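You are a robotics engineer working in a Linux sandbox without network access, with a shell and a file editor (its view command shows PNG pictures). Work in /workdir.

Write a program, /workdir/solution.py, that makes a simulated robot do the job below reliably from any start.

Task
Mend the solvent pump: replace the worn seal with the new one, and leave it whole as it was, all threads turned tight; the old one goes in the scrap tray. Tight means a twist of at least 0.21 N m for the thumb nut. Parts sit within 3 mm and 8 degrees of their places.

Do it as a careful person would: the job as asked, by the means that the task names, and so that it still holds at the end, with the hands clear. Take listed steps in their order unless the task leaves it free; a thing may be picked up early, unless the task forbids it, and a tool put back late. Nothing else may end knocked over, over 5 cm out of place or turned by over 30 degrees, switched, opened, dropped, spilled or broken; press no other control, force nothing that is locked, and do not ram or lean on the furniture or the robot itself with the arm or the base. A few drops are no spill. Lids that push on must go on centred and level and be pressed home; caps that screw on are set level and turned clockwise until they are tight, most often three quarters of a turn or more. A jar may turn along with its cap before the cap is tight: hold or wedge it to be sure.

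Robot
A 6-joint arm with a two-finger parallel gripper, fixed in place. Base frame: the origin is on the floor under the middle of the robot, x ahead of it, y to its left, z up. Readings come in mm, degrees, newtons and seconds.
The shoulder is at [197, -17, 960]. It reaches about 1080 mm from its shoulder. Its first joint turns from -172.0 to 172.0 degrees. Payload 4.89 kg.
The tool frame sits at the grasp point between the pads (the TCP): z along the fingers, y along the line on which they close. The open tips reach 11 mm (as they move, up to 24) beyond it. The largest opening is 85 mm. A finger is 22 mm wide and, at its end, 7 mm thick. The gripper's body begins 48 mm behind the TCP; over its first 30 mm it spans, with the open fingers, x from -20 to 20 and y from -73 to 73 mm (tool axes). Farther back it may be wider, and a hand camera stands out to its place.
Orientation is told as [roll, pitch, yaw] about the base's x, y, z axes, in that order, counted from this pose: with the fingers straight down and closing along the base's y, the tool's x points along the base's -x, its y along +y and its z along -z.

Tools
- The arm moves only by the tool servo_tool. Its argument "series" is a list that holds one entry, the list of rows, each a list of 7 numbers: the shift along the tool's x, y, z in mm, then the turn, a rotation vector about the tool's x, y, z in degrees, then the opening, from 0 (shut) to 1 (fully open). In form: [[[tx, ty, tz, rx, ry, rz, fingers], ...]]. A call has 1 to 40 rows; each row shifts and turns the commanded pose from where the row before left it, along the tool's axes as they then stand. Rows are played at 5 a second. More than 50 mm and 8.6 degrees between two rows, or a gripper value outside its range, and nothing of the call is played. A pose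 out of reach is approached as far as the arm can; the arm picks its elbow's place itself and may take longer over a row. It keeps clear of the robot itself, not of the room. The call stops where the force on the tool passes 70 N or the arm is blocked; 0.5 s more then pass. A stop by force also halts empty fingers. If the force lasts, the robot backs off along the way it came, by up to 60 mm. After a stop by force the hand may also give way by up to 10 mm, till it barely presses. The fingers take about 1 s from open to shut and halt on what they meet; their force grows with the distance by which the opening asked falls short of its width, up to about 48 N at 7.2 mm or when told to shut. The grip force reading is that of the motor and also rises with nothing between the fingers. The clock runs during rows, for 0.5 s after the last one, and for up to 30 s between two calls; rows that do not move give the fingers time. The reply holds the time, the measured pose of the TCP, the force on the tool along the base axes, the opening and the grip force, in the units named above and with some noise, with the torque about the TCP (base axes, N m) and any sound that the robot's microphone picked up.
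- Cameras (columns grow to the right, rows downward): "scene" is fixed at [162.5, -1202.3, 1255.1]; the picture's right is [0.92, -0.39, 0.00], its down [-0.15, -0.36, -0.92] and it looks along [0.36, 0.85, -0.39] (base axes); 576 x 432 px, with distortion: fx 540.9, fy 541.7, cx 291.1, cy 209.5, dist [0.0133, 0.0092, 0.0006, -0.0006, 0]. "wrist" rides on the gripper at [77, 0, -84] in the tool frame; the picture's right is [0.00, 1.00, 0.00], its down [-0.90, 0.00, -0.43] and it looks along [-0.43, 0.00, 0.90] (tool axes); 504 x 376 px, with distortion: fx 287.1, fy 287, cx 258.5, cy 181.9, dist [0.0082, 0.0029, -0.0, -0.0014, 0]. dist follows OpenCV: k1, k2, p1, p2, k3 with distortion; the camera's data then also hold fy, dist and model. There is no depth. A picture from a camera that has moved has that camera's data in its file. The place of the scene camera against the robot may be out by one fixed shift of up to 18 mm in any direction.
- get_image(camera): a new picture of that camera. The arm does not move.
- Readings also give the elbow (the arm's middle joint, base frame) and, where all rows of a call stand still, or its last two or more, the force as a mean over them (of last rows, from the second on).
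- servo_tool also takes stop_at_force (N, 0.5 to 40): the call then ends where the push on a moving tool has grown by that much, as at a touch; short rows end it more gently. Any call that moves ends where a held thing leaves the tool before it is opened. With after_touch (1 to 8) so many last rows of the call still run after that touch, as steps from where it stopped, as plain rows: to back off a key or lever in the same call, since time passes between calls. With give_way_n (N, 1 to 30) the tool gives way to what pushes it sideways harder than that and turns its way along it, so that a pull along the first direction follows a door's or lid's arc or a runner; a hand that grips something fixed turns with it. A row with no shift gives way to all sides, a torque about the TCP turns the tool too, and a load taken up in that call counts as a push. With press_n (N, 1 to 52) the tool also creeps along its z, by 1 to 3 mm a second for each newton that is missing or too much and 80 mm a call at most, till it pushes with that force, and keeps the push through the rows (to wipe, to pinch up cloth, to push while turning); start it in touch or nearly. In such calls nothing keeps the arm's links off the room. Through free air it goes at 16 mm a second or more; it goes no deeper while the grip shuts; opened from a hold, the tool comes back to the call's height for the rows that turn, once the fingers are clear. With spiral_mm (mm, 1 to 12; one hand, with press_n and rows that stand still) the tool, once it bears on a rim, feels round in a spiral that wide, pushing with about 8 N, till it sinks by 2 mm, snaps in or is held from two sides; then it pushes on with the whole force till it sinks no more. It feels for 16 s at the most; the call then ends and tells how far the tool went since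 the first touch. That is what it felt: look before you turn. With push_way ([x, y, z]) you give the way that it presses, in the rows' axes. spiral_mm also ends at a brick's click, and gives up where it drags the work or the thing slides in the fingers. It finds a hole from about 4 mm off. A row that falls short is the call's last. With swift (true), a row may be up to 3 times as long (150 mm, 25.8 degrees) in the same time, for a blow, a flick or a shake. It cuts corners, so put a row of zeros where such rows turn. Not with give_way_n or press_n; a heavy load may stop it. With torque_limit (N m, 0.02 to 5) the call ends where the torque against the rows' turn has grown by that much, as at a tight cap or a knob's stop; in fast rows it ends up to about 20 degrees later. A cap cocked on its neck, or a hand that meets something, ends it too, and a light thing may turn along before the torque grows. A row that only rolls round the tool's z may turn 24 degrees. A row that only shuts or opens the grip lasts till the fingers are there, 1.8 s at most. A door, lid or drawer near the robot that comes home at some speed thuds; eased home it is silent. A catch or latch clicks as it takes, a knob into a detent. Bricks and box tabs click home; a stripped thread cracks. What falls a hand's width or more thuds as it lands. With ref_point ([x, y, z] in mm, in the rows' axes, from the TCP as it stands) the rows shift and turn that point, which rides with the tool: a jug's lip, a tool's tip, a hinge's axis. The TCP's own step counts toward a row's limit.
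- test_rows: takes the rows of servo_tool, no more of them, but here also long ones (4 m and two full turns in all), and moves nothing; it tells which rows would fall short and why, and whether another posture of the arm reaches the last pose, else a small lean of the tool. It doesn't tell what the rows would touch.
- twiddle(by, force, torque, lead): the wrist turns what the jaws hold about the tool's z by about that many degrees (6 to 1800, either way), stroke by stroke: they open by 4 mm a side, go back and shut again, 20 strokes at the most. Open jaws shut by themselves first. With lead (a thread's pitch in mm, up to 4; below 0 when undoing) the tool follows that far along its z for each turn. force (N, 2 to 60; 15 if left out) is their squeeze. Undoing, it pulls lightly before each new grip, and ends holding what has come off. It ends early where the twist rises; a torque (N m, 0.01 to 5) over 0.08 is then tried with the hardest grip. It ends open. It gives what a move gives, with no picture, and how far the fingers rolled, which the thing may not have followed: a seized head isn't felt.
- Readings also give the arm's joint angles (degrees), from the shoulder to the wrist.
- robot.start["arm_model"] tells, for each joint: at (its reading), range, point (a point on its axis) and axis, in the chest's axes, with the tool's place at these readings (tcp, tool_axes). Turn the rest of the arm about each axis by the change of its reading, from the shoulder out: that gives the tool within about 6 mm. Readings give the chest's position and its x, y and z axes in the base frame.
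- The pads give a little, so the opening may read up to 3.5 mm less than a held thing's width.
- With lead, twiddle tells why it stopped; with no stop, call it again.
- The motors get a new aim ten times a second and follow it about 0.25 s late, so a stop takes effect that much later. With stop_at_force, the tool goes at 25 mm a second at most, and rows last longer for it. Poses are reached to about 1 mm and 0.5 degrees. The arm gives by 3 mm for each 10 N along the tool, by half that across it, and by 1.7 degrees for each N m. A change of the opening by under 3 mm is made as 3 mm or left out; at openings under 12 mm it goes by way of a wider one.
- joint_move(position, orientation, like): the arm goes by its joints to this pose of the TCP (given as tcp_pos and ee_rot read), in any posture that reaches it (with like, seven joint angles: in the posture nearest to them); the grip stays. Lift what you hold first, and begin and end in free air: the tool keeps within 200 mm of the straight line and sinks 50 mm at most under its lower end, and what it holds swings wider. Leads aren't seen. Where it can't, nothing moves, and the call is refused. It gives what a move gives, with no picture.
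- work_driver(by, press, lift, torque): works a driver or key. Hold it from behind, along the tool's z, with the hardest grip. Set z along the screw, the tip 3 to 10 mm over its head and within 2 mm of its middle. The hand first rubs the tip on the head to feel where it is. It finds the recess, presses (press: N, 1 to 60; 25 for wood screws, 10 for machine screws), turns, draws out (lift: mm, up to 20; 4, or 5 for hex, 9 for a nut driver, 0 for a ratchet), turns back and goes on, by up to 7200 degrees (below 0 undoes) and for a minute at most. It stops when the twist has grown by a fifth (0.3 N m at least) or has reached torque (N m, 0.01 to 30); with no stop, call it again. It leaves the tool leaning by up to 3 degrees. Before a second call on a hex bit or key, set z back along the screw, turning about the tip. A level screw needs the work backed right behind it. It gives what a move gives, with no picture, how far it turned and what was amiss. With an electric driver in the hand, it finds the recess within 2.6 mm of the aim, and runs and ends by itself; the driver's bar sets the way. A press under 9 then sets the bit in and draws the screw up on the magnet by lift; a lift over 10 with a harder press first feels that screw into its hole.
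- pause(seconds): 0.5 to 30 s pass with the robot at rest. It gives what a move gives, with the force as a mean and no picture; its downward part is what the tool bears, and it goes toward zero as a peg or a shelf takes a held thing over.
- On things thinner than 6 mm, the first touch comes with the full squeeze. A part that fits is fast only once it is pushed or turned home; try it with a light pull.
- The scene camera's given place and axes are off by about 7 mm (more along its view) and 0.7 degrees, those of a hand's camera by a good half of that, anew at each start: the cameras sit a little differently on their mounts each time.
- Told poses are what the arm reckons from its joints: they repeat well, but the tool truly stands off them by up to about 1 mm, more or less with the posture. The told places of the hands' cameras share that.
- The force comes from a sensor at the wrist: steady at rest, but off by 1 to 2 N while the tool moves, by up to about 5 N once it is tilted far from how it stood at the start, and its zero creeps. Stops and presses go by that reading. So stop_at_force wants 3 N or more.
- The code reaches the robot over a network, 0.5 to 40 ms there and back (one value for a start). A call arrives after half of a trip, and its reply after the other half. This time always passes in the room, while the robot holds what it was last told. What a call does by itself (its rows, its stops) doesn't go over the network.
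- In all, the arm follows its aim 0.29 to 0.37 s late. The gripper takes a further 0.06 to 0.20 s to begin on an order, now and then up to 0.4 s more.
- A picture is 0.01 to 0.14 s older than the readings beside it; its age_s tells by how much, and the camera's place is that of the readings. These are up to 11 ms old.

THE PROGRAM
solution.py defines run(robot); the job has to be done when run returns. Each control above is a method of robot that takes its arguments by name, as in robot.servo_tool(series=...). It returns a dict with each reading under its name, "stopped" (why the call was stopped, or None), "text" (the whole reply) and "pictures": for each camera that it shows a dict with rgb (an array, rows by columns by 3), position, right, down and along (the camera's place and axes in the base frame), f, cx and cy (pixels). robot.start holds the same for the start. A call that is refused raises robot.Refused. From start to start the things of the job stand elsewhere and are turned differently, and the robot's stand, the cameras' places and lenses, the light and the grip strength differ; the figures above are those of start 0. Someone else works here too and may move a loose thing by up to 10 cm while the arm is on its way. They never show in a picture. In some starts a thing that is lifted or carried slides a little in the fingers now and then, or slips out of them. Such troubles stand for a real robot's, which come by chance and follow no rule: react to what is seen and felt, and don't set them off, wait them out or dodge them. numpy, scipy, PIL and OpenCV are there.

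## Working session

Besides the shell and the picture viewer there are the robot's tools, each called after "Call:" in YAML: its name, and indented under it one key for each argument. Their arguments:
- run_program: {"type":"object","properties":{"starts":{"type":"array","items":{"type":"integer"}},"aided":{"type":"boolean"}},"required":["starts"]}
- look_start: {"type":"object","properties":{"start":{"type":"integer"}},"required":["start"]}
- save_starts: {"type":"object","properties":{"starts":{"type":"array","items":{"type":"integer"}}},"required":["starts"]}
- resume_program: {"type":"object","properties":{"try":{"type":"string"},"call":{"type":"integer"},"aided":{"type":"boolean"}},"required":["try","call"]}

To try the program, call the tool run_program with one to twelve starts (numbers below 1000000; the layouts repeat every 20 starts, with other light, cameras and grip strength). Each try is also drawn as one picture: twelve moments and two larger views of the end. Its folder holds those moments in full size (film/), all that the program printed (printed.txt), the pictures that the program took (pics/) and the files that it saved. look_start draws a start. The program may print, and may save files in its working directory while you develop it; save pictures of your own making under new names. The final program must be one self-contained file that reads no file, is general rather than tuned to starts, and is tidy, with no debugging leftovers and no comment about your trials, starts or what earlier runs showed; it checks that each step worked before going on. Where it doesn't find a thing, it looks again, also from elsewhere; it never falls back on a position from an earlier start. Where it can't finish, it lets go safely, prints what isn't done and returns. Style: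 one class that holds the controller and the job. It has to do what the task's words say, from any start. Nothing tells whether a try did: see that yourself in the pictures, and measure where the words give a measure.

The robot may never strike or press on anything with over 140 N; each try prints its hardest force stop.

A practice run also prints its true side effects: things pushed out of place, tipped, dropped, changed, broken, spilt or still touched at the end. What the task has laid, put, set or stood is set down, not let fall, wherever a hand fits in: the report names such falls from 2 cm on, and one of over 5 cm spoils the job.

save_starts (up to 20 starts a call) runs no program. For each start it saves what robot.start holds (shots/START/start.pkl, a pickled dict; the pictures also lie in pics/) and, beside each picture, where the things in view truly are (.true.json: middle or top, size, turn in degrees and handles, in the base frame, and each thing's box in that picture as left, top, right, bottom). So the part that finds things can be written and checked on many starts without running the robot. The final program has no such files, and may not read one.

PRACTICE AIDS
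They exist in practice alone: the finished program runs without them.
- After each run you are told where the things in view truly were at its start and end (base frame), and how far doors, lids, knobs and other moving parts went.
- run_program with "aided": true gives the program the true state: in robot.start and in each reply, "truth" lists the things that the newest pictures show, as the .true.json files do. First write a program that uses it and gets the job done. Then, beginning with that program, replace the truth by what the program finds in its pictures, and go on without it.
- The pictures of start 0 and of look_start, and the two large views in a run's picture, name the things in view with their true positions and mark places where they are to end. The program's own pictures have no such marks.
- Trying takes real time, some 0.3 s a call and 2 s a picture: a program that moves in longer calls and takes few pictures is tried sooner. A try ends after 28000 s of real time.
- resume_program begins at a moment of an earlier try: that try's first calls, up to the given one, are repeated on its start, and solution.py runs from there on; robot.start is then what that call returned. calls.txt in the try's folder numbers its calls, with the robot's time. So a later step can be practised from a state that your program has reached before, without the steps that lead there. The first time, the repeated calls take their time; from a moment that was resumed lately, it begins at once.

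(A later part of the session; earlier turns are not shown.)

```bash
cd /workdir; sed -n 1,460p dev/src.py
```

```text
"""Mends the solvent pump: the thumb nuts, clamp bar and head come off, the worn seal goes in the scrap tray,
the new seal goes on the plunger, and the pump is put together and tightened again.

Units are mm, degrees, N and N m. The pump's frame has its origin on the bench under the plunger, its first axis
towards the motor and its second along the clamp bar. A part's place is the middle of its underside.
"""
from contextlib import suppress
from itertools import product
from types import SimpleNamespace

import cv2
import numpy as np
from scipy.ndimage import distance_transform_edt, map_coordinates
from scipy.optimize import least_squares
from scipy.spatial.transform import Rotation

# The arm
FINGERS_DOWN = np.diag([-1.0, 1.0, -1.0])
FULL_OPENING = 85.0
JAW_PLAY = 14.0             # how much wider than a part the jaws open for it
FINGER_REACH = 23.5         # from the TCP to the tips of fingers that hold a part
FINGER_WIDTH = 22.0
ARM_OFFSET = 133.0          # from the first joint's axis sideways to the arm's plane
ARM_LENGTH = 795.0          # from the shoulder to the forearm's end, the elbow still a little bent
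WRIST_OFFSET = 100.0
WRIST_LENGTH = 242.0
STROKE = 332.0              # one turn of the wrist, from near one end of its range to near the other
LEANS = (0, -15, 15, -30, 35, -45)      # of the hand; a positive one lowers the camera's side

# The pump
USUAL_BENCH_HEIGHT = 740.0
BENCH_TINT = np.array([0.293, 0.336, 0.371])    # its shares of red, green and blue
STUD_SPAN = 47.0
STUD_TOP = 132.0
SPIGOT_TIP = 59.0           # over the underside of the head
SPRING_RADII = (7.3, 9.9)   # of the metal ring in the top of the new seal
PITCH = 1.0
THREAD_LENGTH = 6.0
RUNNING_SQUEEZE = 6.0       # light enough for the fingers to slip when a spinning nut comes home
TIGHT = 0.35
# Feet, base, plate, motor, plunger and studs as blocks: middle and half size along the first two axes, and the top
PUMP_BLOCKS = [(0, 0, 11, 94, 2), (0, 0, 45, 75, 45), (0, 0, 28, 62, 60), (80, 0, 35, 27, 48), (80, 0, 35, 20, 57),
               (0, 0, 5, 5, 86), (0, -STUD_SPAN, 4, 4, STUD_TOP), (0, STUD_SPAN, 4, 4, STUD_TOP)]

# The job
TRAVEL_HEIGHT = 195.0       # of the TCP, where the empty hand passes over everything but the leaflet
CARRY_MARGIN = 12.0
CARRY_LIFT = 30.0
WAYS_ROUND_STUDS = [(), [(62, 0)], [(62, -50)], [(62, 50)]]
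SURVEY_HEIGHT = 340.0
LEAFLET_DEPTH = 170.0       # from this far behind the pump on, the leaflet may stand
LEAFLET_HEIGHT = 290.0
ATTEMPTS = 10
LEAST_ROOM = (-3, 2, -np.inf)   # for the hand at a part, attempt by attempt; with less, the part is first drawn out
MAP_CELL = 4.0
MAP_CORNER = np.array([-260.0, -560.0])
MAP_SIZE = (190, 280)


class Mishap(Exception):
    """A step went wrong in a way that another attempt may put right."""


# ---------------------------------------------------------------- geometry

def unit(vectors):
    return vectors / np.linalg.norm(vectors, axis=-1, keepdims=True)


def wrap(angle):
    return (angle + 180.0) % 360.0 - 180.0


def ramp(values, zero, one):
    return np.clip((values - zero) / (one - zero), 0.0, 1.0)


def up(height):
    return np.array([0.0, 0.0, height])


def turned(vector):
    return Rotation.from_rotvec(vector, degrees=True).as_matrix()


def turn_of(matrix):
    return Rotation.from_matrix(matrix).as_rotvec(degrees=True)


def heading_of(frame):
    return np.degrees(np.arctan2(-frame[0, 1], frame[1, 1]))


def hand_frame(yaw, lean=0.0):
    """The fingers close along its second axis, and its third runs back along them."""
    return turned(up(yaw)) @ turned((0, -lean, 0))


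def tilt_of(frame):
    return np.degrees(np.arccos(np.clip(frame[2, 2], -1, 1)))


def righting_lean(frame):
    """The lean of the hand that brings a part with this frame in the hand most nearly upright."""
    return min(LEANS, key=lambda lean: tilt_of(hand_frame(0, lean) @ frame) + abs(lean) / 4)


def circle(radius, count, height=0.0):
    angles = np.linspace(0, 2 * np.pi, count, endpoint=False)
    return np.c_[radius * np.cos(angles), radius * np.sin(angles), np.full(count, height)]


def lattice(firsts, seconds, height):
    return np.array([(first, second, height) for first in firsts for second in seconds], float)


def hand_outline(opening):
    """The points of the hand that come nearest to its surroundings, from the TCP and in the hand's frame."""
    half = opening / 2
    sections = [(11, half + 7, -FINGER_REACH), (8, half + 10, -15), (8, half + 10, 0), (13, half + 20, 16),
                *np.linspace((13, half + 29, 23), (13, 70, 62), 4), (20, 6, 48), (20, 18, 48), (20, 30, 48)]
    return np.vstack([lattice((-x, 0, x), (-y, y), z) for x, y, z in sections] +
                     [circle(45, 8, 80), lattice((-100, -77, -55), (-25, 0, 25), 68)])


def closing_outline(opening, width):
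    """The hand's outline, and the points through which its fingertips close on something of this width."""
    halves = np.linspace(width / 2 - 3, opening / 2, 4)
    return np.vstack([hand_outline(opening), lattice((-8, 0, 8), np.r_[-halves, halves], -FINGER_REACH)])


# ---------------------------------------------------------------- what the things look like

def edge_points(points, along, face, other_face):
    """Points on edges, each with the edge's direction and the normals of the two faces that meet there."""
    return np.stack(np.broadcast_arrays(points, along, face, other_face), 1).astype(float)


def rim(radius, height, facing=1, flat=False, at=(0, 0, 0)):
    """The edge round a face that looks up or down; a flat one, such as a hole's, shows only with that face."""
    outward = circle(1, int(12 + 2 * radius))
    return edge_points(at + up(height) + radius * outward, np.cross(up(1), outward),
                       up(facing), up(facing) if flat else outward)


def flanks(radius, low, high):
    """Lines along a cylinder, of which the two on its outline show."""
    outward = circle(1, 24)
    faces = outward @ turned(up(7.5)), outward @ turned(up(-7.5))
    return np.vstack([edge_points(up(height) + radius * outward, up(1), *faces)
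                      for height in np.linspace(low, high, int(high - low) // 3 + 3)[1:-1]])


def box(halves, middle, corner=2.0):
    axes = np.eye(3)
    return np.vstack([edge_points(middle + (axes[b] * one + axes[c] * other) * halves +
                                  np.outer(np.linspace(-1, 1, int(halves[a]) // 4 + 6), axes[a] * (halves[a] - corner)),
                                  axes[a], axes[b] * one, axes[c] * other)
                      for a, b, c in ((0, 1, 2), (1, 2, 0), (2, 0, 1)) for one in (-1, 1) for other in (-1, 1)])


def loose_part(body, details, **facts):
    """The body is those edges that make the outline, the details are the others. Among the facts:

    probes: points that show a colour when it stands on the bench; core: the share of its radius that shows its own
    colour; tilts: those at which it can rest; sided: whether it matters which way up it is; middle, hold: the heights
    of its middle and of the TCP over its underside; squeeze: how far beyond its width the jaws are told to close;
    entry, seat: the heights at which it begins to go on the pump and sits there; seated_score: the least that the
    match of its edges and the likeness of its outline then add up to."""
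    usual = dict(half_length=0.0, headings=[0.0], core=1.0, tilts=(0, 90), sided=True, seated_score=0.66)
    return {**usual, **facts, "body": np.vstack(body), "edges": np.vstack(body + details)}


def round_part(radius, height, colour, body, details, **facts):
    probes = [(colour, circle(radius - 1.5, 12, height)), ("bench", circle(radius + 6, 16, height))]
    return loose_part(body, details, radius=radius, height=height, colour=colour, probes=probes, **facts)


def seal_part(colour, spring_radii):
    return round_part(12, 12, colour, [rim(12, 12), rim(11.9, 0, -1), flanks(12, 0, 12)],
                      [rim(5.3, 0, -1, flat=True)] + [rim(radius, 12, flat=True) for radius in (5.3, *spring_radii)],
                      sided=bool(spring_radii), middle=6, hold=26, squeeze=5, entry=90, seat=60, seated_score=0.85)


WORN_SEAL = seal_part("warm", ())
NEW_SEAL = seal_part("green", SPRING_RADII)
NUT = round_part(14, 15, "warm", [rim(13.7, 15), rim(13.7, 5.3, -1), flanks(13.7, 5, 15)],
                 [rim(3, 15, flat=True), rim(3, 0, -1, flat=True), rim(6, 0, -1, flat=True)],
                 middle=10, hold=27, squeeze=8, entry=STUD_TOP, seat=112)
HEAD = round_part(22, 40, "not bench",
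                  [rim(21.2, 40), rim(22, 0.7, -1), flanks(22, 0, 40), rim(4.8, 62), flanks(5.5, 46, 58)],
                  [rim(13, 0, -1, flat=True)],
                  core=0.72, tilts=(0, 90, 127), middle=20, hold=40, squeeze=8, entry=90, seat=60)
BAR = loose_part([box(np.array([62, 14, 6]), up(6))],
                 [rim(radius, 6 + 6 * facing, facing, True, (along, 0, 0)) for facing in (-1, 1)
                  for radius, along in ((7.5, 0), (3.6, -STUD_SPAN), (3.6, STUD_SPAN))],
                 radius=14, half_length=48.0, height=12, colour="navy", headings=range(0, 180, 4),
                 probes=[("navy", lattice((-25, 25, -56, -36, -14, 14, 36, 56), (-9, 9), 12)),
                         ("bench", np.vstack([lattice((-50, -20, 20, 50), (-22, 22), 12),
                                              lattice((-69, 69), (-7, 7), 12)]))],
                 sided=False, middle=6, hold=26, squeeze=8, entry=STUD_TOP, seat=100)
TRAY_BOX = box(np.array([60, 45, 12.5]), up(12.5), 10)
TRAY = dict(radius=45, half_length=15.0, height=25, colour="red", headings=range(0, 180, 6),
            probes=[("red", lattice((0, -52, -26, 26, 52), (0, -37, 37), 20)),
                    ("bench", np.vstack([lattice((-40, 0, 40), (-57, 57), 20), lattice((-72, 72), (-25, 0, 25), 20)]))],
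            edges=TRAY_BOX[TRAY_BOX[:, 0, 2] == 25])
PUMP_PROBES = [("brass", lattice((0, -7, 7), (STUD_SPAN, STUD_SPAN - 7, STUD_SPAN + 7), 121)),
               ("brass", lattice((0, -7, 7), (-STUD_SPAN, -STUD_SPAN - 7, -STUD_SPAN + 7), 121)),
               ("navy", lattice((-10, 10), (-26, -16, 16, 26), 108)),
               ("pale", lattice((-38, 38), (-65, 65), 38)),
               ("bench", np.vstack([lattice((-85,), (-100, -50, 0, 50, 100), 0), lattice((-40, 40), (-130, 130), 0)]))]
# The tops of the nuts, of the head's spigot and of the clamp bar
PUMP_EDGES = np.vstack([rim(13.75, 127, at=(0, -STUD_SPAN, 0)), rim(13.75, 127, at=(0, STUD_SPAN, 0)), rim(4.8, 122),
                        edge_points(lattice((-14, 14), (-30, -24, -18, -12, 12, 18, 24, 30), 112),
                                    (0, 1, 0), up(1), up(1))])

# How a part is free to shift and turn
LYING = (8, 8, 0.1, 0.1, 0.1, 6)
PROPPED = (4, 4, 4, 6, 6, 6)
HELD = (8, 0.3, 4, 0.1, 6, 0.1)
SEATED = (0.5, 0.5, 4, 1, 1, 1)


# ---------------------------------------------------------------- pictures

def balanced(rgb):
    """The picture without its colour cast, which is read from the bench: the bluest large area but for navy ones."""
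    lit = rgb[abs(rgb.max(-1) - 150) < 90]
    tints = lit / lit.sum(1, keepdims=True)
    tints = tints[abs(tints - BENCH_TINT).max(1) < 0.055]
    if len(tints) < 0.1 * rgb[..., 0].size:
        return rgb
    blueness = tints[:, 2] - tints[:, 0]
    seen = np.median(tints[blueness > np.percentile(blueness, 85) - 0.05], axis=0)
    return rgb * (BENCH_TINT / seen).astype(np.float32)


def colours(rgb):
    """For each colour that matters, how surely each pixel shows it, from 0 to 1."""
    red, green, blue = np.moveaxis(balanced(rgb), -1, 0)
    total = red + green + blue + 15
    blueness, redness, yellowness = (blue - red) / total, (red - green) / total, (green - blue) / total
    greenness = np.minimum(-redness, yellowness)
    greenish = ramp(greenness, 0.02, 0.08)
    navy = ramp(np.maximum(blueness, -2 * yellowness), 0.15, 0.23)
    bench = ramp(blueness, -0.01, 0.04) * (1 - navy) * (1 - greenish)
    return {"brass": ramp(yellowness, 0.12, 0.2) * ramp(redness, -0.02, 0.02) * ramp(redness, 0.34, 0.26),
            "warm": ramp(blueness, -0.04, -0.12) * ramp(yellowness, 0.02, 0.06) * (1 - greenish),
            "tan": ramp(blueness, 0.02, -0.2) * ramp(redness, 0.24, 0.16),
            "navy": navy,
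            "green": cv2.dilate(greenish, np.ones((3, 3), np.uint8)),
            "deep green": ramp(greenness, 0.05, 0.11),
            "red": ramp((red - np.maximum(green, blue)) / total, 0.2, 0.3) * ramp(abs(yellowness), 0.12, 0.07),
            "pale": ramp(total, 150, 300) * ramp(blueness, -0.2, -0.12) * ramp(blueness, 0.06, 0.02),
            "bench": bench,
            "not bench": 1 - bench}


def make_view(picture):
    rgb = cv2.GaussianBlur(picture["rgb"].astype(np.float32), (0, 0), 0.8)
    axes = Rotation.from_matrix(np.array([picture["right"], picture["down"], picture["along"]], float).T).as_matrix()
    fx, fy = picture["f"], picture.get("fy", picture["f"])
    lens = np.array([[fx, 0, picture["cx"]], [0, fy, picture["cy"]], [0, 0, 1.0]])
    return SimpleNamespace(rgb=rgb, colours=colours(rgb), eye=np.array(picture["position"], float), axes=axes,
                           lens=lens, dist=np.array(picture.get("dist", np.zeros(5)), float))


def remounted(view, mount):
    """The view with its camera shifted and turned, in the camera's own axes, by the six numbers of the mount."""
    eye, axes = view.eye + view.axes @ mount[:3], view.axes @ turned(mount[3:])
    return SimpleNamespace(**{**vars(view), "eye": eye, "axes": axes})


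def project(view, points):
    local = (points - view.eye) @ view.axes
    x, y = np.moveaxis(np.clip(local[..., :2] / np.maximum(local[..., 2:], 1e-3), -2, 2), -1, 0)
    k1, k2, p1, p2, k3 = view.dist
    r2 = x * x + y * y
    radial = 1 + r2 * (k1 + r2 * (k2 + r2 * k3))
    bent = np.stack([x * radial + 2 * p1 * x * y + p2 * (r2 + 2 * x * x),
                     y * radial + 2 * p2 * x * y + p1 * (r2 + 2 * y * y)], -1)
    return bent * np.diag(view.lens)[:2] + view.lens[:2, 2]


def on_level(view, pixels, height):
    """Where the rays through the pixels meet a level plane."""
    flat = cv2.undistortPoints(pixels.reshape(-1, 1, 2).astype(float), view.lens, view.dist).reshape(-1, 2)
    rays = np.c_[flat, np.ones(len(flat))] @ view.axes.T
    return view.eye + rays * ((height - view.eye[2]) / np.minimum(rays[:, 2:], -1e-3))


def sample(image, pixels, outside=0.0):
    if image.ndim == 3:
        return np.stack([sample(image[..., channel], pixels, outside) for channel in range(image.shape[2])], -1)
    return map_coordinates(image, [pixels[..., 1], pixels[..., 0]], order=1, cval=outside)


def silhouettes(view, bodies, margin):
    """An image that is 1 on the hull round each set of points and for a margin of pixels round it, and 0 elsewhere."""
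    image = np.zeros(view.rgb.shape[:2], np.float32)
    for points in bodies:
        cv2.fillConvexPoly(image, cv2.convexHull(project(view, points).round().astype(np.int32)), 1)
    return cv2.dilate(image, np.ones((2 * margin + 1, 2 * margin + 1)))


def candidates(view, probes, headings, around, reach, apart):
    """Up to four (score, place, heading), level with a point and near it, at which the probes show their colours."""
    colour, anchor = probes[0][0], probes[0][1][0]
    pixels = np.argwhere(view.colours[colour] > 0.5)[:, ::-1]
    seeds = on_level(view, pixels, around[2] + anchor[2]) if len(pixels) else np.empty((0, 3))
    seeds = seeds[np.linalg.norm((seeds - around)[:, :2], axis=1) < reach + np.linalg.norm(anchor[:2])]
    seeds = np.unique(np.c_[np.round(seeds[:, :2] / 2) * 2, seeds[:, 2].round(3)], axis=0)
    seeds = seeds[::1 + len(seeds) * len(headings) // 100000]
    table = []
    for heading in headings:
        frame = turned(up(heading))
        places = seeds - frame @ anchor
        shares = [sample(view.colours[name], project(view, places[:, None] + points @ frame.T)).mean(1)
                  for name, points in probes]
        table.append(np.c_[np.prod(0.1 + 0.9 * np.array(shares), axis=0), places, np.full(len(places), heading)])
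    table, found = np.vstack(table), []
    table = table[np.linalg.norm(table[:, 1:4] - around, axis=1) < reach]
    while len(table) and len(found) < 4:
        best = table[table[:, 0].argmax()]
        near = np.linalg.norm(table[:, 1:4] - best[1:4], axis=1) < apart
        turns = wrap(2 * (table[:, 4] - best[4])) / 2
        alike = near & (table[:, 0] >= 0.97 * best[0]) & (abs(turns) < 15)
        found.append((best[0], table[alike, 1:4].mean(0), best[4] + turns[alike].mean()))
        table = table[~near]
    return found


def drawn(view, edges, place, frame):
    """The view, the pixels on which a thing's edges fall in it, and the direction across the edge at each."""
    points = place + edges[:, 0] @ frame.T
    pixels = project(view, points)
    along = unit(project(view, points + 0.2 * edges[:, 1] @ frame.T) - pixels + 1e-9)
    return view, pixels, np.c_[-along[:, 1], along[:, 0]]


def step_across(view, pixels, across):
    """How much the colour changes across each pixel, and how much that is for the brightness there."""
    one, other = sample(view.rgb, pixels + 0.8 * across, np.nan), sample(view.rgb, pixels - 0.8 * across, np.nan)
    change = np.linalg.norm(one - other, axis=-1)
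    return np.nan_to_num(change), np.nan_to_num(change / (np.linalg.norm(one + other, axis=-1) / 2 + 60))


def best_shift(view, pixels, across, reach):
    steps = np.arange(-reach, reach + 1.0)
    shifts = np.stack(np.meshgrid(steps, steps), -1).reshape(-1, 2)
    contrast = step_across(view, pixels + shifts[:, None], across)[1]
    return shifts[np.sqrt(np.minimum(contrast, 0.25)).mean(1).argmax()]


def nearest_edges(view, pixels, across, reach):
    """For each pixel, the clearest edge near it in the picture, and how clear that is."""
    steps = np.arange(-reach, reach + 0.01, 0.125)
    change, contrast = step_across(view, pixels[:, None] + steps[:, None] * across[:, None], across[:, None])
    peaks = np.zeros_like(change)
    peaks[:, 1:-1] = contrast[:, 1:-1] * (change[:, 1:-1] >= np.maximum(change[:, 2:], change[:, :-2]))
    best = (np.sqrt(peaks) * np.exp(-(steps / reach) ** 2)).argmax(1)
    return pixels + steps[best, None] * across, ramp(peaks[np.arange(len(best)), best], 0.025, 0.1)


def fit_edges(draw, start, slack, search):
    """Adjusts the numbers that draw takes, each by about its slack, until the drawn edges lie on those pictured.

    Gives the share of the edges that then match, and the numbers."""
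    values = np.array(start, float)
    for reach, search, tolerance in ((2.0, search, 8.0), (3.0, 0, 0.6), (2.5, 0, 0.6), (2.0, 0, 0.6), (1.5, 0, 0.6)):
        sights = draw(values)
        found = [nearest_edges(view, pixels + best_shift(view, pixels, across, search), across, reach)
                 for view, pixels, across in sights]
        goals, clarity = (np.concatenate(column) for column in zip(*found))
        across = np.vstack([sight[2] for sight in sights])

        def misses(trial):
            return ((np.vstack([sight[1] for sight in draw(trial)]) - goals) * across).sum(1)

        for _ in range(3):
            weights = np.sqrt(clarity / (1 + (misses(values) / tolerance) ** 2))
            values = least_squares(lambda trial: np.r_[weights * misses(trial), 2 * (trial - start) / slack],
                                   values, method="lm", max_nfev=3 * (len(values) + 1)).x
    return np.mean(clarity * (abs(misses(values)) < 1.0)), values


def showing(edges, eye):
    """Those of a thing's edges that show to an eye at this point of the thing's own frame."""
    along, one, other = np.einsum("nk,njk->jn", unit(eye - edges[:, 0]), edges[:, 1:])
    rounded = abs((edges[:, 2] * edges[:, 3]).sum(1) - 0.9) < 0.09
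    return edges[np.where(rounded, one * other < 0, np.maximum(one, other) > 0.22) & (abs(along) < 0.75)]


def fit_part(views, part, place, frame, slack, search=0, axes=np.eye(3)):
    """Refines a part's place and frame; the slack is for shifts along the given axes and for turns about them."""
    edges = [showing(part.edges, (view.eye - place) @ frame) for view in views]

    def pose(values):
        return place + axes @ values[:3], turned(axes @ values[3:]) @ frame

    def draw(values):
        return [drawn(view, shown, *pose(values)) for view, shown in zip(views, edges)]

    match, values = fit_edges(draw, np.zeros(6), np.array(slack), search)
    place, frame = pose(values)
    return SimpleNamespace(place=place, frame=frame, match=match, edges=sum(map(len, edges)), slack=slack)


def outline_of(part, pose):
    """The points on a part's edges, where it has the place and frame of a pose."""
    return pose.place + part.edges[:, 0] @ pose.frame.T


def box_gaps(thing, points):
    """How far points lie beside the upright box round a thing, and how far above it."""
    frame = hand_frame(np.degrees(np.arctan2(thing.frame[1, 0], thing.frame[0, 0])))
    outline, points = outline_of(thing, thing) @ frame, points @ frame
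    beyond = np.maximum(points - outline.max(0), outline.min(0) - points)
    return np.maximum(beyond[..., 0], beyond[..., 1]), points[..., 2] - outline[:, 2].max()


def middle_of(part, pose):
    return pose.place + pose.frame @ up(part.middle)


def note_fit(thing, fit):
    """Gives a thing a fitted pose, spun as far towards its last one as leaves it looking the same."""
    first, second, _ = thing.frame[:, 0] @ fit.frame
    spin = 180.0 * (first < 0) if thing.half_length else np.degrees(np.arctan2(second, first))
    thing.place, thing.frame = fit.place, fit.frame @ turned(up(spin))


def likeness(views, part, middles, frames):
    """How well the part's outline, in each of many poses, divides its colour from the surroundings."""
    body = part.body[::2]
    points, outward = body[:, 0] - up(part.middle), body[:, 2] + body[:, 3]
    inner, outer = (middles[:, None] + shell @ frames.transpose(0, 2, 1)
                    for shell in (points * (part.core, part.core, 1) - 0.8 * outward, points + 1.8 * outward))
    score = 1.0
    for view in views:
        eyes = np.einsum("nk,nkj->nj", view.eye - middles, frames)
        outline = (eyes @ body[:, 2].T) * (eyes @ body[:, 3].T) < 0
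        inside, outside = (sample(view.colours[part.colour], project(view, shell)) for shell in (inner, outer))
        score = score * (0.1 + np.average(inside * (1 - outside), 1, outline + 1e-6))
    return score ** (1 / len(views))


def likeness_of(views, part, pose):
    return likeness(views, part, middle_of(part, pose)[None], pose.frame[None])[0]


def likely_spots(views, colour, radius, points, apart, count):
    """The best few of the points, well apart, at which the views agree on a patch of this colour and size."""
    score, found = np.zeros(len(points)), []
    for view in views:
        sizes = 2 ** (np.round(2 * np.log2(radius * view.lens[0, 0] / (view.eye[2] - points[:, 2]).clip(80))) / 2)
        for size in np.unique(sizes):
            near, far = (cv2.GaussianBlur(view.colours[colour], (0, 0), share * size) for share in (0.5, 1.4))
            score[sizes == size] += sample(near - far, project(view, points[sizes == size])) / len(views)
    while len(found) < count and score.max() > 0.08:
```

```bash
cd /workdir; sed -n 460,900p dev/src.py
```

```text
    while len(found) < count and score.max() > 0.08:
        found.append(points[score.argmax()])
        score[np.linalg.norm(points - found[-1], axis=1) < apart] = 0.0
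    return found


def likely_pose(views, part, middle, frame, resting):
    """Breeds poses from one, level with it if the part is resting; gives the likeness, middle and frame of the best."""
    chance = np.random.default_rng(0)
    middles, frames = middle[None], frame[None]
    spread = np.array([part.radius + part.half_length, part.radius, part.radius]) / 3
    for count, shift, tilt, turn in [(1500, 1, 15, 180)] + [(200, *0.87 ** n * np.r_[1, 10, 12]) for n in range(20)]:
        parents = chance.integers(len(middles), size=count)
        shifts, tilts, turns = chance.normal(size=(3, count, 3))
        tried = turned(turns * up(turn)) @ frames[parents] @ turned(tilts * tilt * (not resting))
        shifts = np.einsum("njk,nk->nj", tried, shifts * shift * spread) * (1, 1, not resting)
        middles, frames = np.vstack([middles, middles[parents] + shifts]), np.vstack([frames, tried])
        score = likeness(views, part, middles, frames)
        best = np.argsort(-score)[:20]
        middles, frames = middles[best], frames[best]
    return score.max(), middles[0], frames[0]


def fit_tumbled(views, part, near, level):
    """Fits for a part near a point: at each of its tilts, either way round, resting on a level or propped up."""
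    def on_level_at(middle, frame):
        return np.r_[middle[:2], level - ((part.edges[:, 0] - up(part.middle)) @ frame[2]).min()]

    fits = []
    for tilt, resting in product(part.tilts, (True, False)):
        frame = turned((tilt, 0, 0))
        score, middle, found = likely_pose(views, part, on_level_at(near, frame) if resting else near, frame, resting)
        for flip in (0, 180)[:1 + part.sided] if score > 0.55 else ():
            frame = found @ turned((flip, 0, 0))
            place = (on_level_at(middle, frame) if resting else middle) - frame @ up(part.middle)
            fits += [fit_part(views, part, place, frame, slack, 3) for slack in (PROPPED, LYING)[:1 + resting]]
    return fits


def fit_by_tip(views, head, tip):
    """Fits for the head with the tip of its spigot at a point: about upright, and lying as its outline suggests."""
    lying = turned(circle(90, 36))
    score = likeness(views, head, tip - lying @ up(SPIGOT_TIP - head.middle), lying)
    frames = [np.eye(3), *turned(circle(20, 6)), *lying[np.argsort(-score)[:2]]]
    return [fit_part(views, head, tip - frame @ up(SPIGOT_TIP), frame, PROPPED, 3) for frame in frames]


def spring_vote(view, seal, pose):
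    """From -1 to 1, how well a view bears out a pose of the new seal, whose metal spring shows only from above."""
    facing = unit(view.eye - pose.place) @ pose.frame[:, 2]
    ring = pose.place + circle(np.mean(SPRING_RADII), 12, seal.height * (facing > 0)) @ pose.frame.T
    return facing * (1 - 2 * sample(view.colours["deep green"], project(view, ring), 0.5).mean())


def merit(views, part, fit):
    """How good a fit for a tumbled part is; of two alike, one that rests, or points as expected, is likelier."""
    return (fit.match + 0.3 * likeness_of(views, part, fit) + 0.2 * np.log(fit.edges)
            + 0.08 * (fit.slack == LYING) + 0.02 * fit.frame[:, 2] @ part.frame[:, 2])


# ---------------------------------------------------------------- the controller and the job

class PumpMender:
    def __init__(self, robot):
        self.robot = robot
        self.now = robot.start
        self.pivot = np.add(robot.start["chest position"], robot.start["arm_model"]["point"][0])
        self.aim, self.aim_axes, self.lean = self.position(), self.axes(), 0.0
        self.opening = robot.start["finger_gap"]
        self.held = None
        self.tried_grasps = []
        self.mount = np.zeros(6)
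        self.origin = up(USUAL_BENCH_HEIGHT)
        self.heading = 0.0
        self.bare = np.zeros(MAP_SIZE, bool)
        self.nuts = [self.make_part("right thumb nut", NUT, side=-1), self.make_part("left thumb nut", NUT, side=1)]
        self.bar = self.make_part("clamp bar", BAR)
        self.head = self.make_part("pump head", HEAD)
        self.worn_seal = self.make_part("worn seal", WORN_SEAL)
        self.new_seal = self.make_part("new seal", NEW_SEAL, on_pump=False)
        self.tray = self.make_part("scrap tray", TRAY, on_pump=False)
        self.parts = [*self.nuts, self.bar, self.head, self.worn_seal, self.new_seal]

    @staticmethod
    def make_part(name, kind, side=0, on_pump=True):
        """A tumbled part is one that may not stand upright on the bench."""
        return SimpleNamespace(name=name, side=side, on_pump=on_pump, tumbled=False, place=None, frame=np.eye(3),
                               **kind)

    # ------------------------------------------------------------ the arm's reach

    def polar(self, point):
        """The bearing and distance of a point from the first joint's axis."""
        x, y = (point - self.pivot)[:2]
        return np.degrees(np.arctan2(y, x)), np.hypot(x, y)

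    def arm_bearing(self, point):
        """The bearing of the arm when its wrist is over a point."""
        bearing, distance = self.polar(point)
        return bearing - np.degrees(np.arcsin(min(1.0, ARM_OFFSET / distance)))

    def wrist_angle(self, point, yaw):
        """The last joint's angle for a yaw of the hand over a point, and so also the yaw for such an angle."""
        return wrap(self.arm_bearing(point) - yaw)

    def overreach(self, point):
        """By how much a point lies beyond what the arm reaches with the fingers straight down."""
        level = np.sqrt(ARM_LENGTH ** 2 - (point[2] + WRIST_LENGTH - self.pivot[2]) ** 2) + WRIST_OFFSET
        return self.polar(point)[1] - np.hypot(level, ARM_OFFSET)

    def suits_arm(self, point, yaw, lean):
        """Whether the arm can take a pose, with its wrist clear of the pump and of the leaflet."""
        if abs(self.wrist_angle(point, yaw)) > 165 - abs(lean):
            return False
        if not lean:
            return self.overreach(point + up(50)) < 15
        back = hand_frame(yaw, lean)[:, 2]
        outer = point + WRIST_LENGTH * back
        side = hand_frame(self.arm_bearing(outer))[:, 1]
        inner = outer - WRIST_OFFSET * unit(np.cross(side, back))
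        joints = np.array([(point + outer) / 2, outer, inner, inner - ARM_OFFSET * side])
        return (280 < self.polar(joints[-1])[1] < ARM_LENGTH - 60 and self.pump_clearance(joints).min() > 70
                and self.local(joints)[:, 0].max() < LEAFLET_DEPTH)

    # ------------------------------------------------------------ moving

    def position(self):
        return np.array(self.now["tcp_pos"], float)

    def axes(self):
        return Rotation.from_euler("xyz", self.now["ee_rot"], degrees=True).as_matrix() @ FINGERS_DOWN

    def row(self, shift=(0, 0, 0), turn=(0, 0, 0)):
        return [*map(float, shift), *map(float, turn), min(1.0, self.opening / FULL_OPENING)]

    def roll_rows(self, angle, pitch=0.0):
        """Rows that roll the hand clockwise, seen from above, following a thread of this pitch."""
        count = int(abs(angle) // 23.5) + 1
        return [self.row(up(pitch * angle / 360 / count), up(angle / count))] * count

    def servo(self, rows, **options):
        """Plays rows and keeps track of the commanded pose and of the held part; tells whether it was stopped."""
        self.now = self.robot.servo_tool(series=[rows], **options)
        stopped = self.now["stopped"] or ""
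        for row in rows:
            self.aim, self.aim_axes = self.aim + self.aim_axes @ row[:3], self.aim_axes @ turned(row[3:6])
        give = 0.0 if stopped or "press_n" in options else 0.6 + np.abs(self.now["force"]) * (0.15, 0.15, 0.3)
        self.aim = self.position() + np.clip(self.aim - self.position(), -give, give)
        if stopped or np.linalg.norm(turn_of(self.aim_axes.T @ self.axes())) > 0.8:
            self.aim_axes = self.axes()
        if self.held and ("left the tool" in stopped or self.now["finger_gap"] < self.held.gap - 3):
            part = self.held.part
            part.place, part.frame = self.above(self.position(), 0), self.axes() @ FINGERS_DOWN @ self.held.frame
            part.on_pump, part.tumbled, self.held = False, True, None
            raise Mishap(f"the {part.name} slipped out of the fingers")
        return bool(stopped)

    def path(self, point, yaw, step, corners=()):
        """Poses on the way to a point, along which the hand turns to a yaw and takes on its lean."""
        start, start_axes = self.aim, self.aim_axes
        yaw = heading_of(start_axes) if yaw is None else yaw
        spin = wrap(yaw - heading_of(start_axes))
        wrist = self.now["joint angles"][-1] + wrap(self.polar(point)[0] - self.polar(start)[0]) - spin
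        if abs(wrist) > 172:
            spin += 360 * round((wrist - self.wrist_angle(point, yaw)) / 360)
        tilt = turn_of(start_axes.T @ turned(up(-spin)) @ hand_frame(yaw, self.lean) @ FINGERS_DOWN)
        line = np.array([start, *corners, point])
        lengths = np.r_[0, np.linalg.norm(np.diff(line, axis=0), axis=1).cumsum()]
        count = int(max(lengths[-1] / step, (abs(spin) + np.linalg.norm(tilt)) / 8)) + 1
        return [(np.array([np.interp(share * lengths[-1], lengths, axis) for axis in line.T]),
                 turned(up(share * spin)) @ start_axes @ turned(share * tilt))
                for share in np.linspace(0, 1, count + 1)[1:]]

    def follow(self, poses, **options):
        """Goes through poses; tells whether something stopped the hand."""
        rows = [self.row((there - here) @ axes, turn_of(axes.T @ next_axes))
                for (here, axes), (there, next_axes) in zip([(self.aim, self.aim_axes)] + poses, poses)] + [self.row()]
        return any(self.servo(rows[first:first + 40], **options) for first in range(0, len(rows), 40))

    def move(self, point, yaw=None, step=40.0, **options):
        return self.follow(self.path(point, yaw, step), **options)

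    def go(self, point, yaw=None, step=40.0, poses=None, **options):
        """Moves through what should be free air, straight or by given poses, and makes sure that the hand got there."""
        for _ in range(3):
            if self.follow(poses or self.path(point, yaw, step), **options):
                raise Mishap("the hand met something on its way")
            if np.linalg.norm(self.position() - point) < 2.5:
                return
            poses = None
        raise Mishap("the hand fell short of its aim")

    def above(self, point, height=TRAVEL_HEIGHT):
        return np.array([point[0], point[1], self.origin[2] + height])

    def rise(self):
        if self.aim[2] < self.origin[2] + TRAVEL_HEIGHT - 3:
            self.go(self.within_reach(self.above(self.aim)))

    def descend(self, point):
        """Lowers the empty hand to a point, by feel where it is not surely clear; tells whether it met something."""
        hand = self.above(point, 0) + hand_outline(self.opening) @ FINGERS_DOWN @ self.aim_axes.T
        self.go(np.maximum(point, self.above(point, self.safe_height(hand, 8))))
        return self.aim[2] > point[2] + 3 and self.move(point, step=4, stop_at_force=4)

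    def draw_off(self):
        """Lifts the held part gently if it is over the pump, and lets go of it if it sticks."""
        part = self.held.part
        clear = self.above(self.aim, part.entry + part.hold + 6)
        if self.pump_clearance(self.above(self.aim, 0)) < 0 and self.aim[2] < clear[2] - 3:
            if self.move(clear, step=4, stop_at_force=20):
                part.tumbled = True
                self.release()
                raise Mishap(f"the {part.name} sticks on the pump")

    def low_path(self, point, yaw, corners):
        """Poses from over the hand to over a point, at which the held part and the hand just clear everything."""
        held, level = self.held, self.local(self.aim)[2]
        shape = np.vstack([held.place + held.part.edges[::5, 0] * (share, share, 1) @ held.frame.T
                           for share in (0, 0.5, 1)] + [hand_outline(held.gap)])
        poses = [(self.aim, self.aim_axes)]
        poses += self.path(self.above(point, level), yaw, 16, [self.at(u, v, level) for u, v in corners])
        clouds = np.array([self.above(place, 0) + shape @ FINGERS_DOWN @ axes.T for place, axes in poses])
        needed = np.maximum(self.safe_height(clouds, CARRY_MARGIN, held.part),
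                            CARRY_LIFT + self.origin[2] - clouds[..., 2].min(1))
        apart = abs(np.subtract.outer(range(len(poses)), range(len(poses))))
        heights = (needed - 25 * np.maximum(apart - 1, 0)).max(1)
        return [(self.above(place, height), axes) for (place, axes), height in zip(poses, heights)]

    def carry(self, point, yaw):
        """Takes the held part across to a point by a way that is low and keeps in from the bench's edge."""
        def risk(poses):
            u, _, height = self.local(np.array([place for place, _ in poses])).T
            return ((height - self.held.part.hold) ** 2 * (1 + 2 * ramp(u, 60, 0))).sum()

        poses = min((self.low_path(point, yaw, corners) for corners in WAYS_ROUND_STUDS), key=risk)
        self.draw_off()
        lift = [(place, self.aim_axes) for place, _ in self.path(poses[0][0], None, 20)]
        self.go(poses[-1][0], yaw, poses=lift + poses[1:])

    def travel(self, point, yaw, height=TRAVEL_HEIGHT, lean=0.0):
        """Goes upright to over a point and leans there: an empty hand high out of the way, a held part low."""
        cross = self.carry if self.held else self.go
        if not self.held:
            self.rise()
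        if self.lean:
            self.lean = 0.0
            cross(self.within_reach(self.aim), None)
        point = self.above(point, height)
        cross(self.within_reach(point), yaw)
        if lean:
            self.lean = lean
            cross(point, yaw)

    def within_reach(self, point):
        return point - hand_frame(self.polar(point)[0]) @ (max(0.0, self.overreach(point)), 0, 0)

    def set_jaws(self, opening):
        self.opening = opening
        self.servo([self.row()])

    def check_grip(self, part, width):
        if abs(self.now["finger_gap"] - width + 0.5) > 2.5:
            part.on_pump, part.tumbled = False, True
            raise Mishap(f"the fingers did not close on the {part.name}")

    def grip(self, part, width):
        """Closes the jaws on a part, which centres it between them, and notes its pose in the hand's frame."""
        self.set_jaws(width - part.squeeze)
        self.check_grip(part, width)
        hand = self.axes() @ FINGERS_DOWN
        self.held = SimpleNamespace(part=part, gap=self.now["finger_gap"], stood_high=False,
                                    place=(part.place - self.position()) @ hand, frame=hand.T @ part.frame)
        across = outline_of(part, self.held)[:, 1]
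        self.held.place[1] -= (across.min() + across.max()) / 2
        part.on_pump = False

    def release(self):
        held, self.held = self.held, None
        self.set_jaws(held.gap + JAW_PLAY)

    # ------------------------------------------------------------ the pump's frame and the room round it

    def frame(self):
        return hand_frame(self.heading)

    def at(self, u, v, height=0.0):
        """A point of the pump's frame in the robot's."""
        return self.origin + self.frame() @ (u, v, height)

    def local(self, points):
        return (points - self.origin) @ self.frame()

    def seat_of(self, part):
        return self.at(0, part.side * STUD_SPAN, part.seat)

    def yaw_on_pump(self, part):
        """The hand's yaw for a part on the pump: except at the nuts, the fingers close across the clamp bar."""
        across = min((self.heading - 90, self.heading + 90), key=lambda yaw: abs(self.wrist_angle(self.origin, yaw)))
        return self.heading if part.side else across

    def note_seated(self, part):
        part.place, part.frame = self.seat_of(part), hand_frame(self.yaw_on_pump(part))
        part.on_pump, part.tumbled = True, False

    def blocks(self):
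        return PUMP_BLOCKS + [(0, part.side * STUD_SPAN, part.radius, part.radius + part.half_length,
                               part.seat + part.edges[:, 0, 2].max()) for part in self.parts if part.on_pump]

    def pump_clearance(self, points):
        u, v, height = np.moveaxis(self.local(points), -1, 0)
        return np.min([np.max([abs(u - at_u) - half_u, abs(v - at_v) - half_v, height - top], axis=0)
                       for at_u, at_v, half_u, half_v, top in self.blocks()], axis=0)

    def map_cells(self):
        cells = np.moveaxis(np.indices(MAP_SIZE), 0, -1) * MAP_CELL + MAP_CORNER
        return self.origin + cells @ self.frame()[:, :2].T

    def block_corners(self):
        signs = list(product((-1, 1), (-1, 1), (0, 1)))
        return [np.array([self.at(u + a * half_u, v + b * half_v, c * top) for a, b, c in signs])
                for u, v, half_u, half_v, top in self.blocks()]

    def update_map(self, view):
        shown = np.zeros(view.rgb.shape[:2], np.float32)
        shown[2:int(view.lens[1, 2] + 0.07 * view.lens[1, 1]), 2:-2] = 1    # the fingers hide what lies lower down
        cells = self.map_cells()
        pixels = project(view, cells)
        seen = sample(shown - silhouettes(view, self.block_corners(), 4), pixels) > 0.9
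        self.bare[seen] = sample(cv2.medianBlur(view.colours["bench"], 5), pixels)[seen] > 0.4

    def discount_known(self, view, part):
        """Dims the colours in a view wherever a known thing other than this part accounts for them."""
        others = [thing for thing in (*self.parts, self.tray) if thing is not part]
        warm = [outline_of(thing, thing) for thing in others if thing.colour == "warm"]
        everything = [outline_of(thing, thing) for thing in others] + self.block_corners()
        for colour, bodies, margin in (("warm", warm, 1), ("tan", warm, 1), ("not bench", everything, 0)):
            view.colours[colour] *= 1 - 0.75 * silhouettes(view, bodies, margin)

    def clearance(self, points, *ignored):
        """How far points are from the pump, the things of the job and all else on the bench, taken as a steep heap."""
        cells = self.map_cells()
        bare = self.bare | (self.pump_clearance(cells) < 20)
        for thing in (self.tray, *ignored):
            bare |= box_gaps(thing, cells)[0] < 0.6 * thing.height + 10
        distance = MAP_CELL * (distance_transform_edt(bare) - distance_transform_edt(~bare))
        local = self.local(points)
        heap = sample(distance, (local[..., 1::-1] - MAP_CORNER[::-1]) / MAP_CELL, -100.0) + 0.4 * local[..., 2]
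        beside_rim, over_rim = box_gaps(self.tray, points)
        wall = np.maximum(abs(beside_rim + 2.5) - 4, over_rim)
        parts = [np.maximum(*box_gaps(part, points)) for part in self.parts
                 if not part.on_pump and not any(part is thing for thing in ignored)]
        return np.min([heap, self.pump_clearance(points), wall, *parts], axis=0)

    def safe_height(self, clouds, margin, *ignored):
        """How far clouds of points must be raised to clear everything by a margin, up to the travelling height."""
        heights = np.arange(0, TRAVEL_HEIGHT, 5)
        room = self.clearance(clouds[..., None, :] + np.outer(heights, up(1)), *ignored).min(-2)
        return np.where(room < margin, heights + 5, 0).max(-1)

    # ------------------------------------------------------------ looking

    def picture(self, camera="wrist"):
        return make_view(self.robot.get_image(camera=camera)["pictures"][camera])

    def look(self):
        """A view from the hand's camera; with an empty hand it also brings the map of the bare bench up to date."""
        view = remounted(self.picture(), self.mount)
        if not self.held:
            self.update_map(view)
        return view

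    def look_from(self, point, yaw, height=TRAVEL_HEIGHT):
        """A view from over a point, or from as near to that as the arm gets."""
        self.rise()
        self.opening = FULL_OPENING
        hand = self.above(point, 0) + hand_outline(FULL_OPENING) @ hand_frame(yaw).T
        if self.local(hand)[:, 0].max() > LEAFLET_DEPTH + 70:
            height = max(height, LEAFLET_HEIGHT)
        self.travel(point, yaw, max(height, TRAVEL_HEIGHT))
        if height < TRAVEL_HEIGHT:
            self.go(self.above(self.aim, max(height, self.safe_height(hand, 20))))
        return self.look()

    def lookouts(self):
        """Points and yaws from which the whole bench round the pump is seen."""
        return [(self.at(u, v), self.heading + turn) for u, v, turn in
                ((0, 0, 0), (130, 160, 0), (110, -160, 0), (60, 260, 90), (40, -260, -90), (30, 0, 90), (30, 0, -90))]

    def sight(self, thing, view, around, reach):
        """Looks in a view for a thing that stands on the bench; notes its pose and tells whether it is there."""
        guesses, found = candidates(view, thing.probes, thing.headings, self.above(around, 0), reach, 15), []
        for (score, place, heading), turn in product(guesses, (0, -7, 7, 90) if thing.half_length else (0,)):
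            if score > 0.3 and self.pump_clearance(place) > 5:
                fit = fit_part([view], thing, place, hand_frame(heading + turn), LYING, 5)
                if fit.match > 0.4:
                    found.append((score * fit.match - np.linalg.norm((place - around)[:2]) / 1000, fit))
        if found:
            note_fit(thing, max(found, key=lambda item: item[0])[1])
        return bool(found)

    def find(self, thing):
        """Looks for a standing thing where it was last seen, and then all over the bench."""
        if thing.place is not None:
            for height, turn in ((TRAVEL_HEIGHT, 0), (TRAVEL_HEIGHT + 70, -90)):
                if self.sight(thing, self.look_from(thing.place, self.heading + turn, height), thing.place, 130):
                    return
        for point, yaw in self.lookouts():
            if self.sight(thing, self.look_from(point, yaw, SURVEY_HEIGHT), self.origin, 520):
                return
        thing.tumbled = thing.place is not None
        raise Mishap(f"the {thing.name} is nowhere to be seen")

    def best_fit(self, part, around, reach, height, least_match):
        """Looks at a point from three sides; gives the best pose for a tumbled part within reach of it, if any."""
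        nearest = np.copysign(115, self.now["joint angles"][-1])
        yaws = [self.wrist_angle(around, wrist) for wrist in (nearest, 0, -nearest)]
        views = [self.look_from(around - height / 4 * hand_frame(yaw)[:, 0], yaw, height) for yaw in yaws]
        for view in views:
            self.discount_known(view, part)
        steps = np.arange(-reach, reach + 1, 4)
        points = self.above(around, 0) + np.vstack([lattice(steps, steps, level) for level in range(6, 155, 4)])
        gap = np.minimum(self.pump_clearance(points), self.local(points)[:, 2])
        middles = likely_spots(views, part.colour, part.radius, points[(gap > 3) & (gap < 35)],
                               2 * part.radius + part.half_length, 3)
        fits = [fit for middle in middles for fit in fit_tumbled(views, part, middle, self.origin[2])]
        if part is self.head:
            tips = likely_spots(views, "tan", 5, points[(gap > 3) & (gap < 70)], 20, 6)
            fits += [fit for tip in tips for fit in fit_by_tip(views, part, tip)]
        if part is self.new_seal:
            for fit in fits:
                fit.match += 0.1 * sum(spring_vote(view, part, fit) for view in views)
        fits = [fit for fit in fits if fit.match > least_match and self.local(outline_of(part, fit))[:, 2].min() > -3]
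        return max(fits, key=lambda fit: merit(views, part, fit), default=None)

    def examine(self, part):
        """Finds where and how a tumbled part has come to rest, and also the tray if it may have struck that."""
        self.robot.pause(seconds=2)
        for around in [part.place] + [point for point, _ in self.lookouts()[:5]]:
            rough = self.best_fit(part, around, 220, TRAVEL_HEIGHT + 70, 0.42)
            if not rough and around is not part.place:
```

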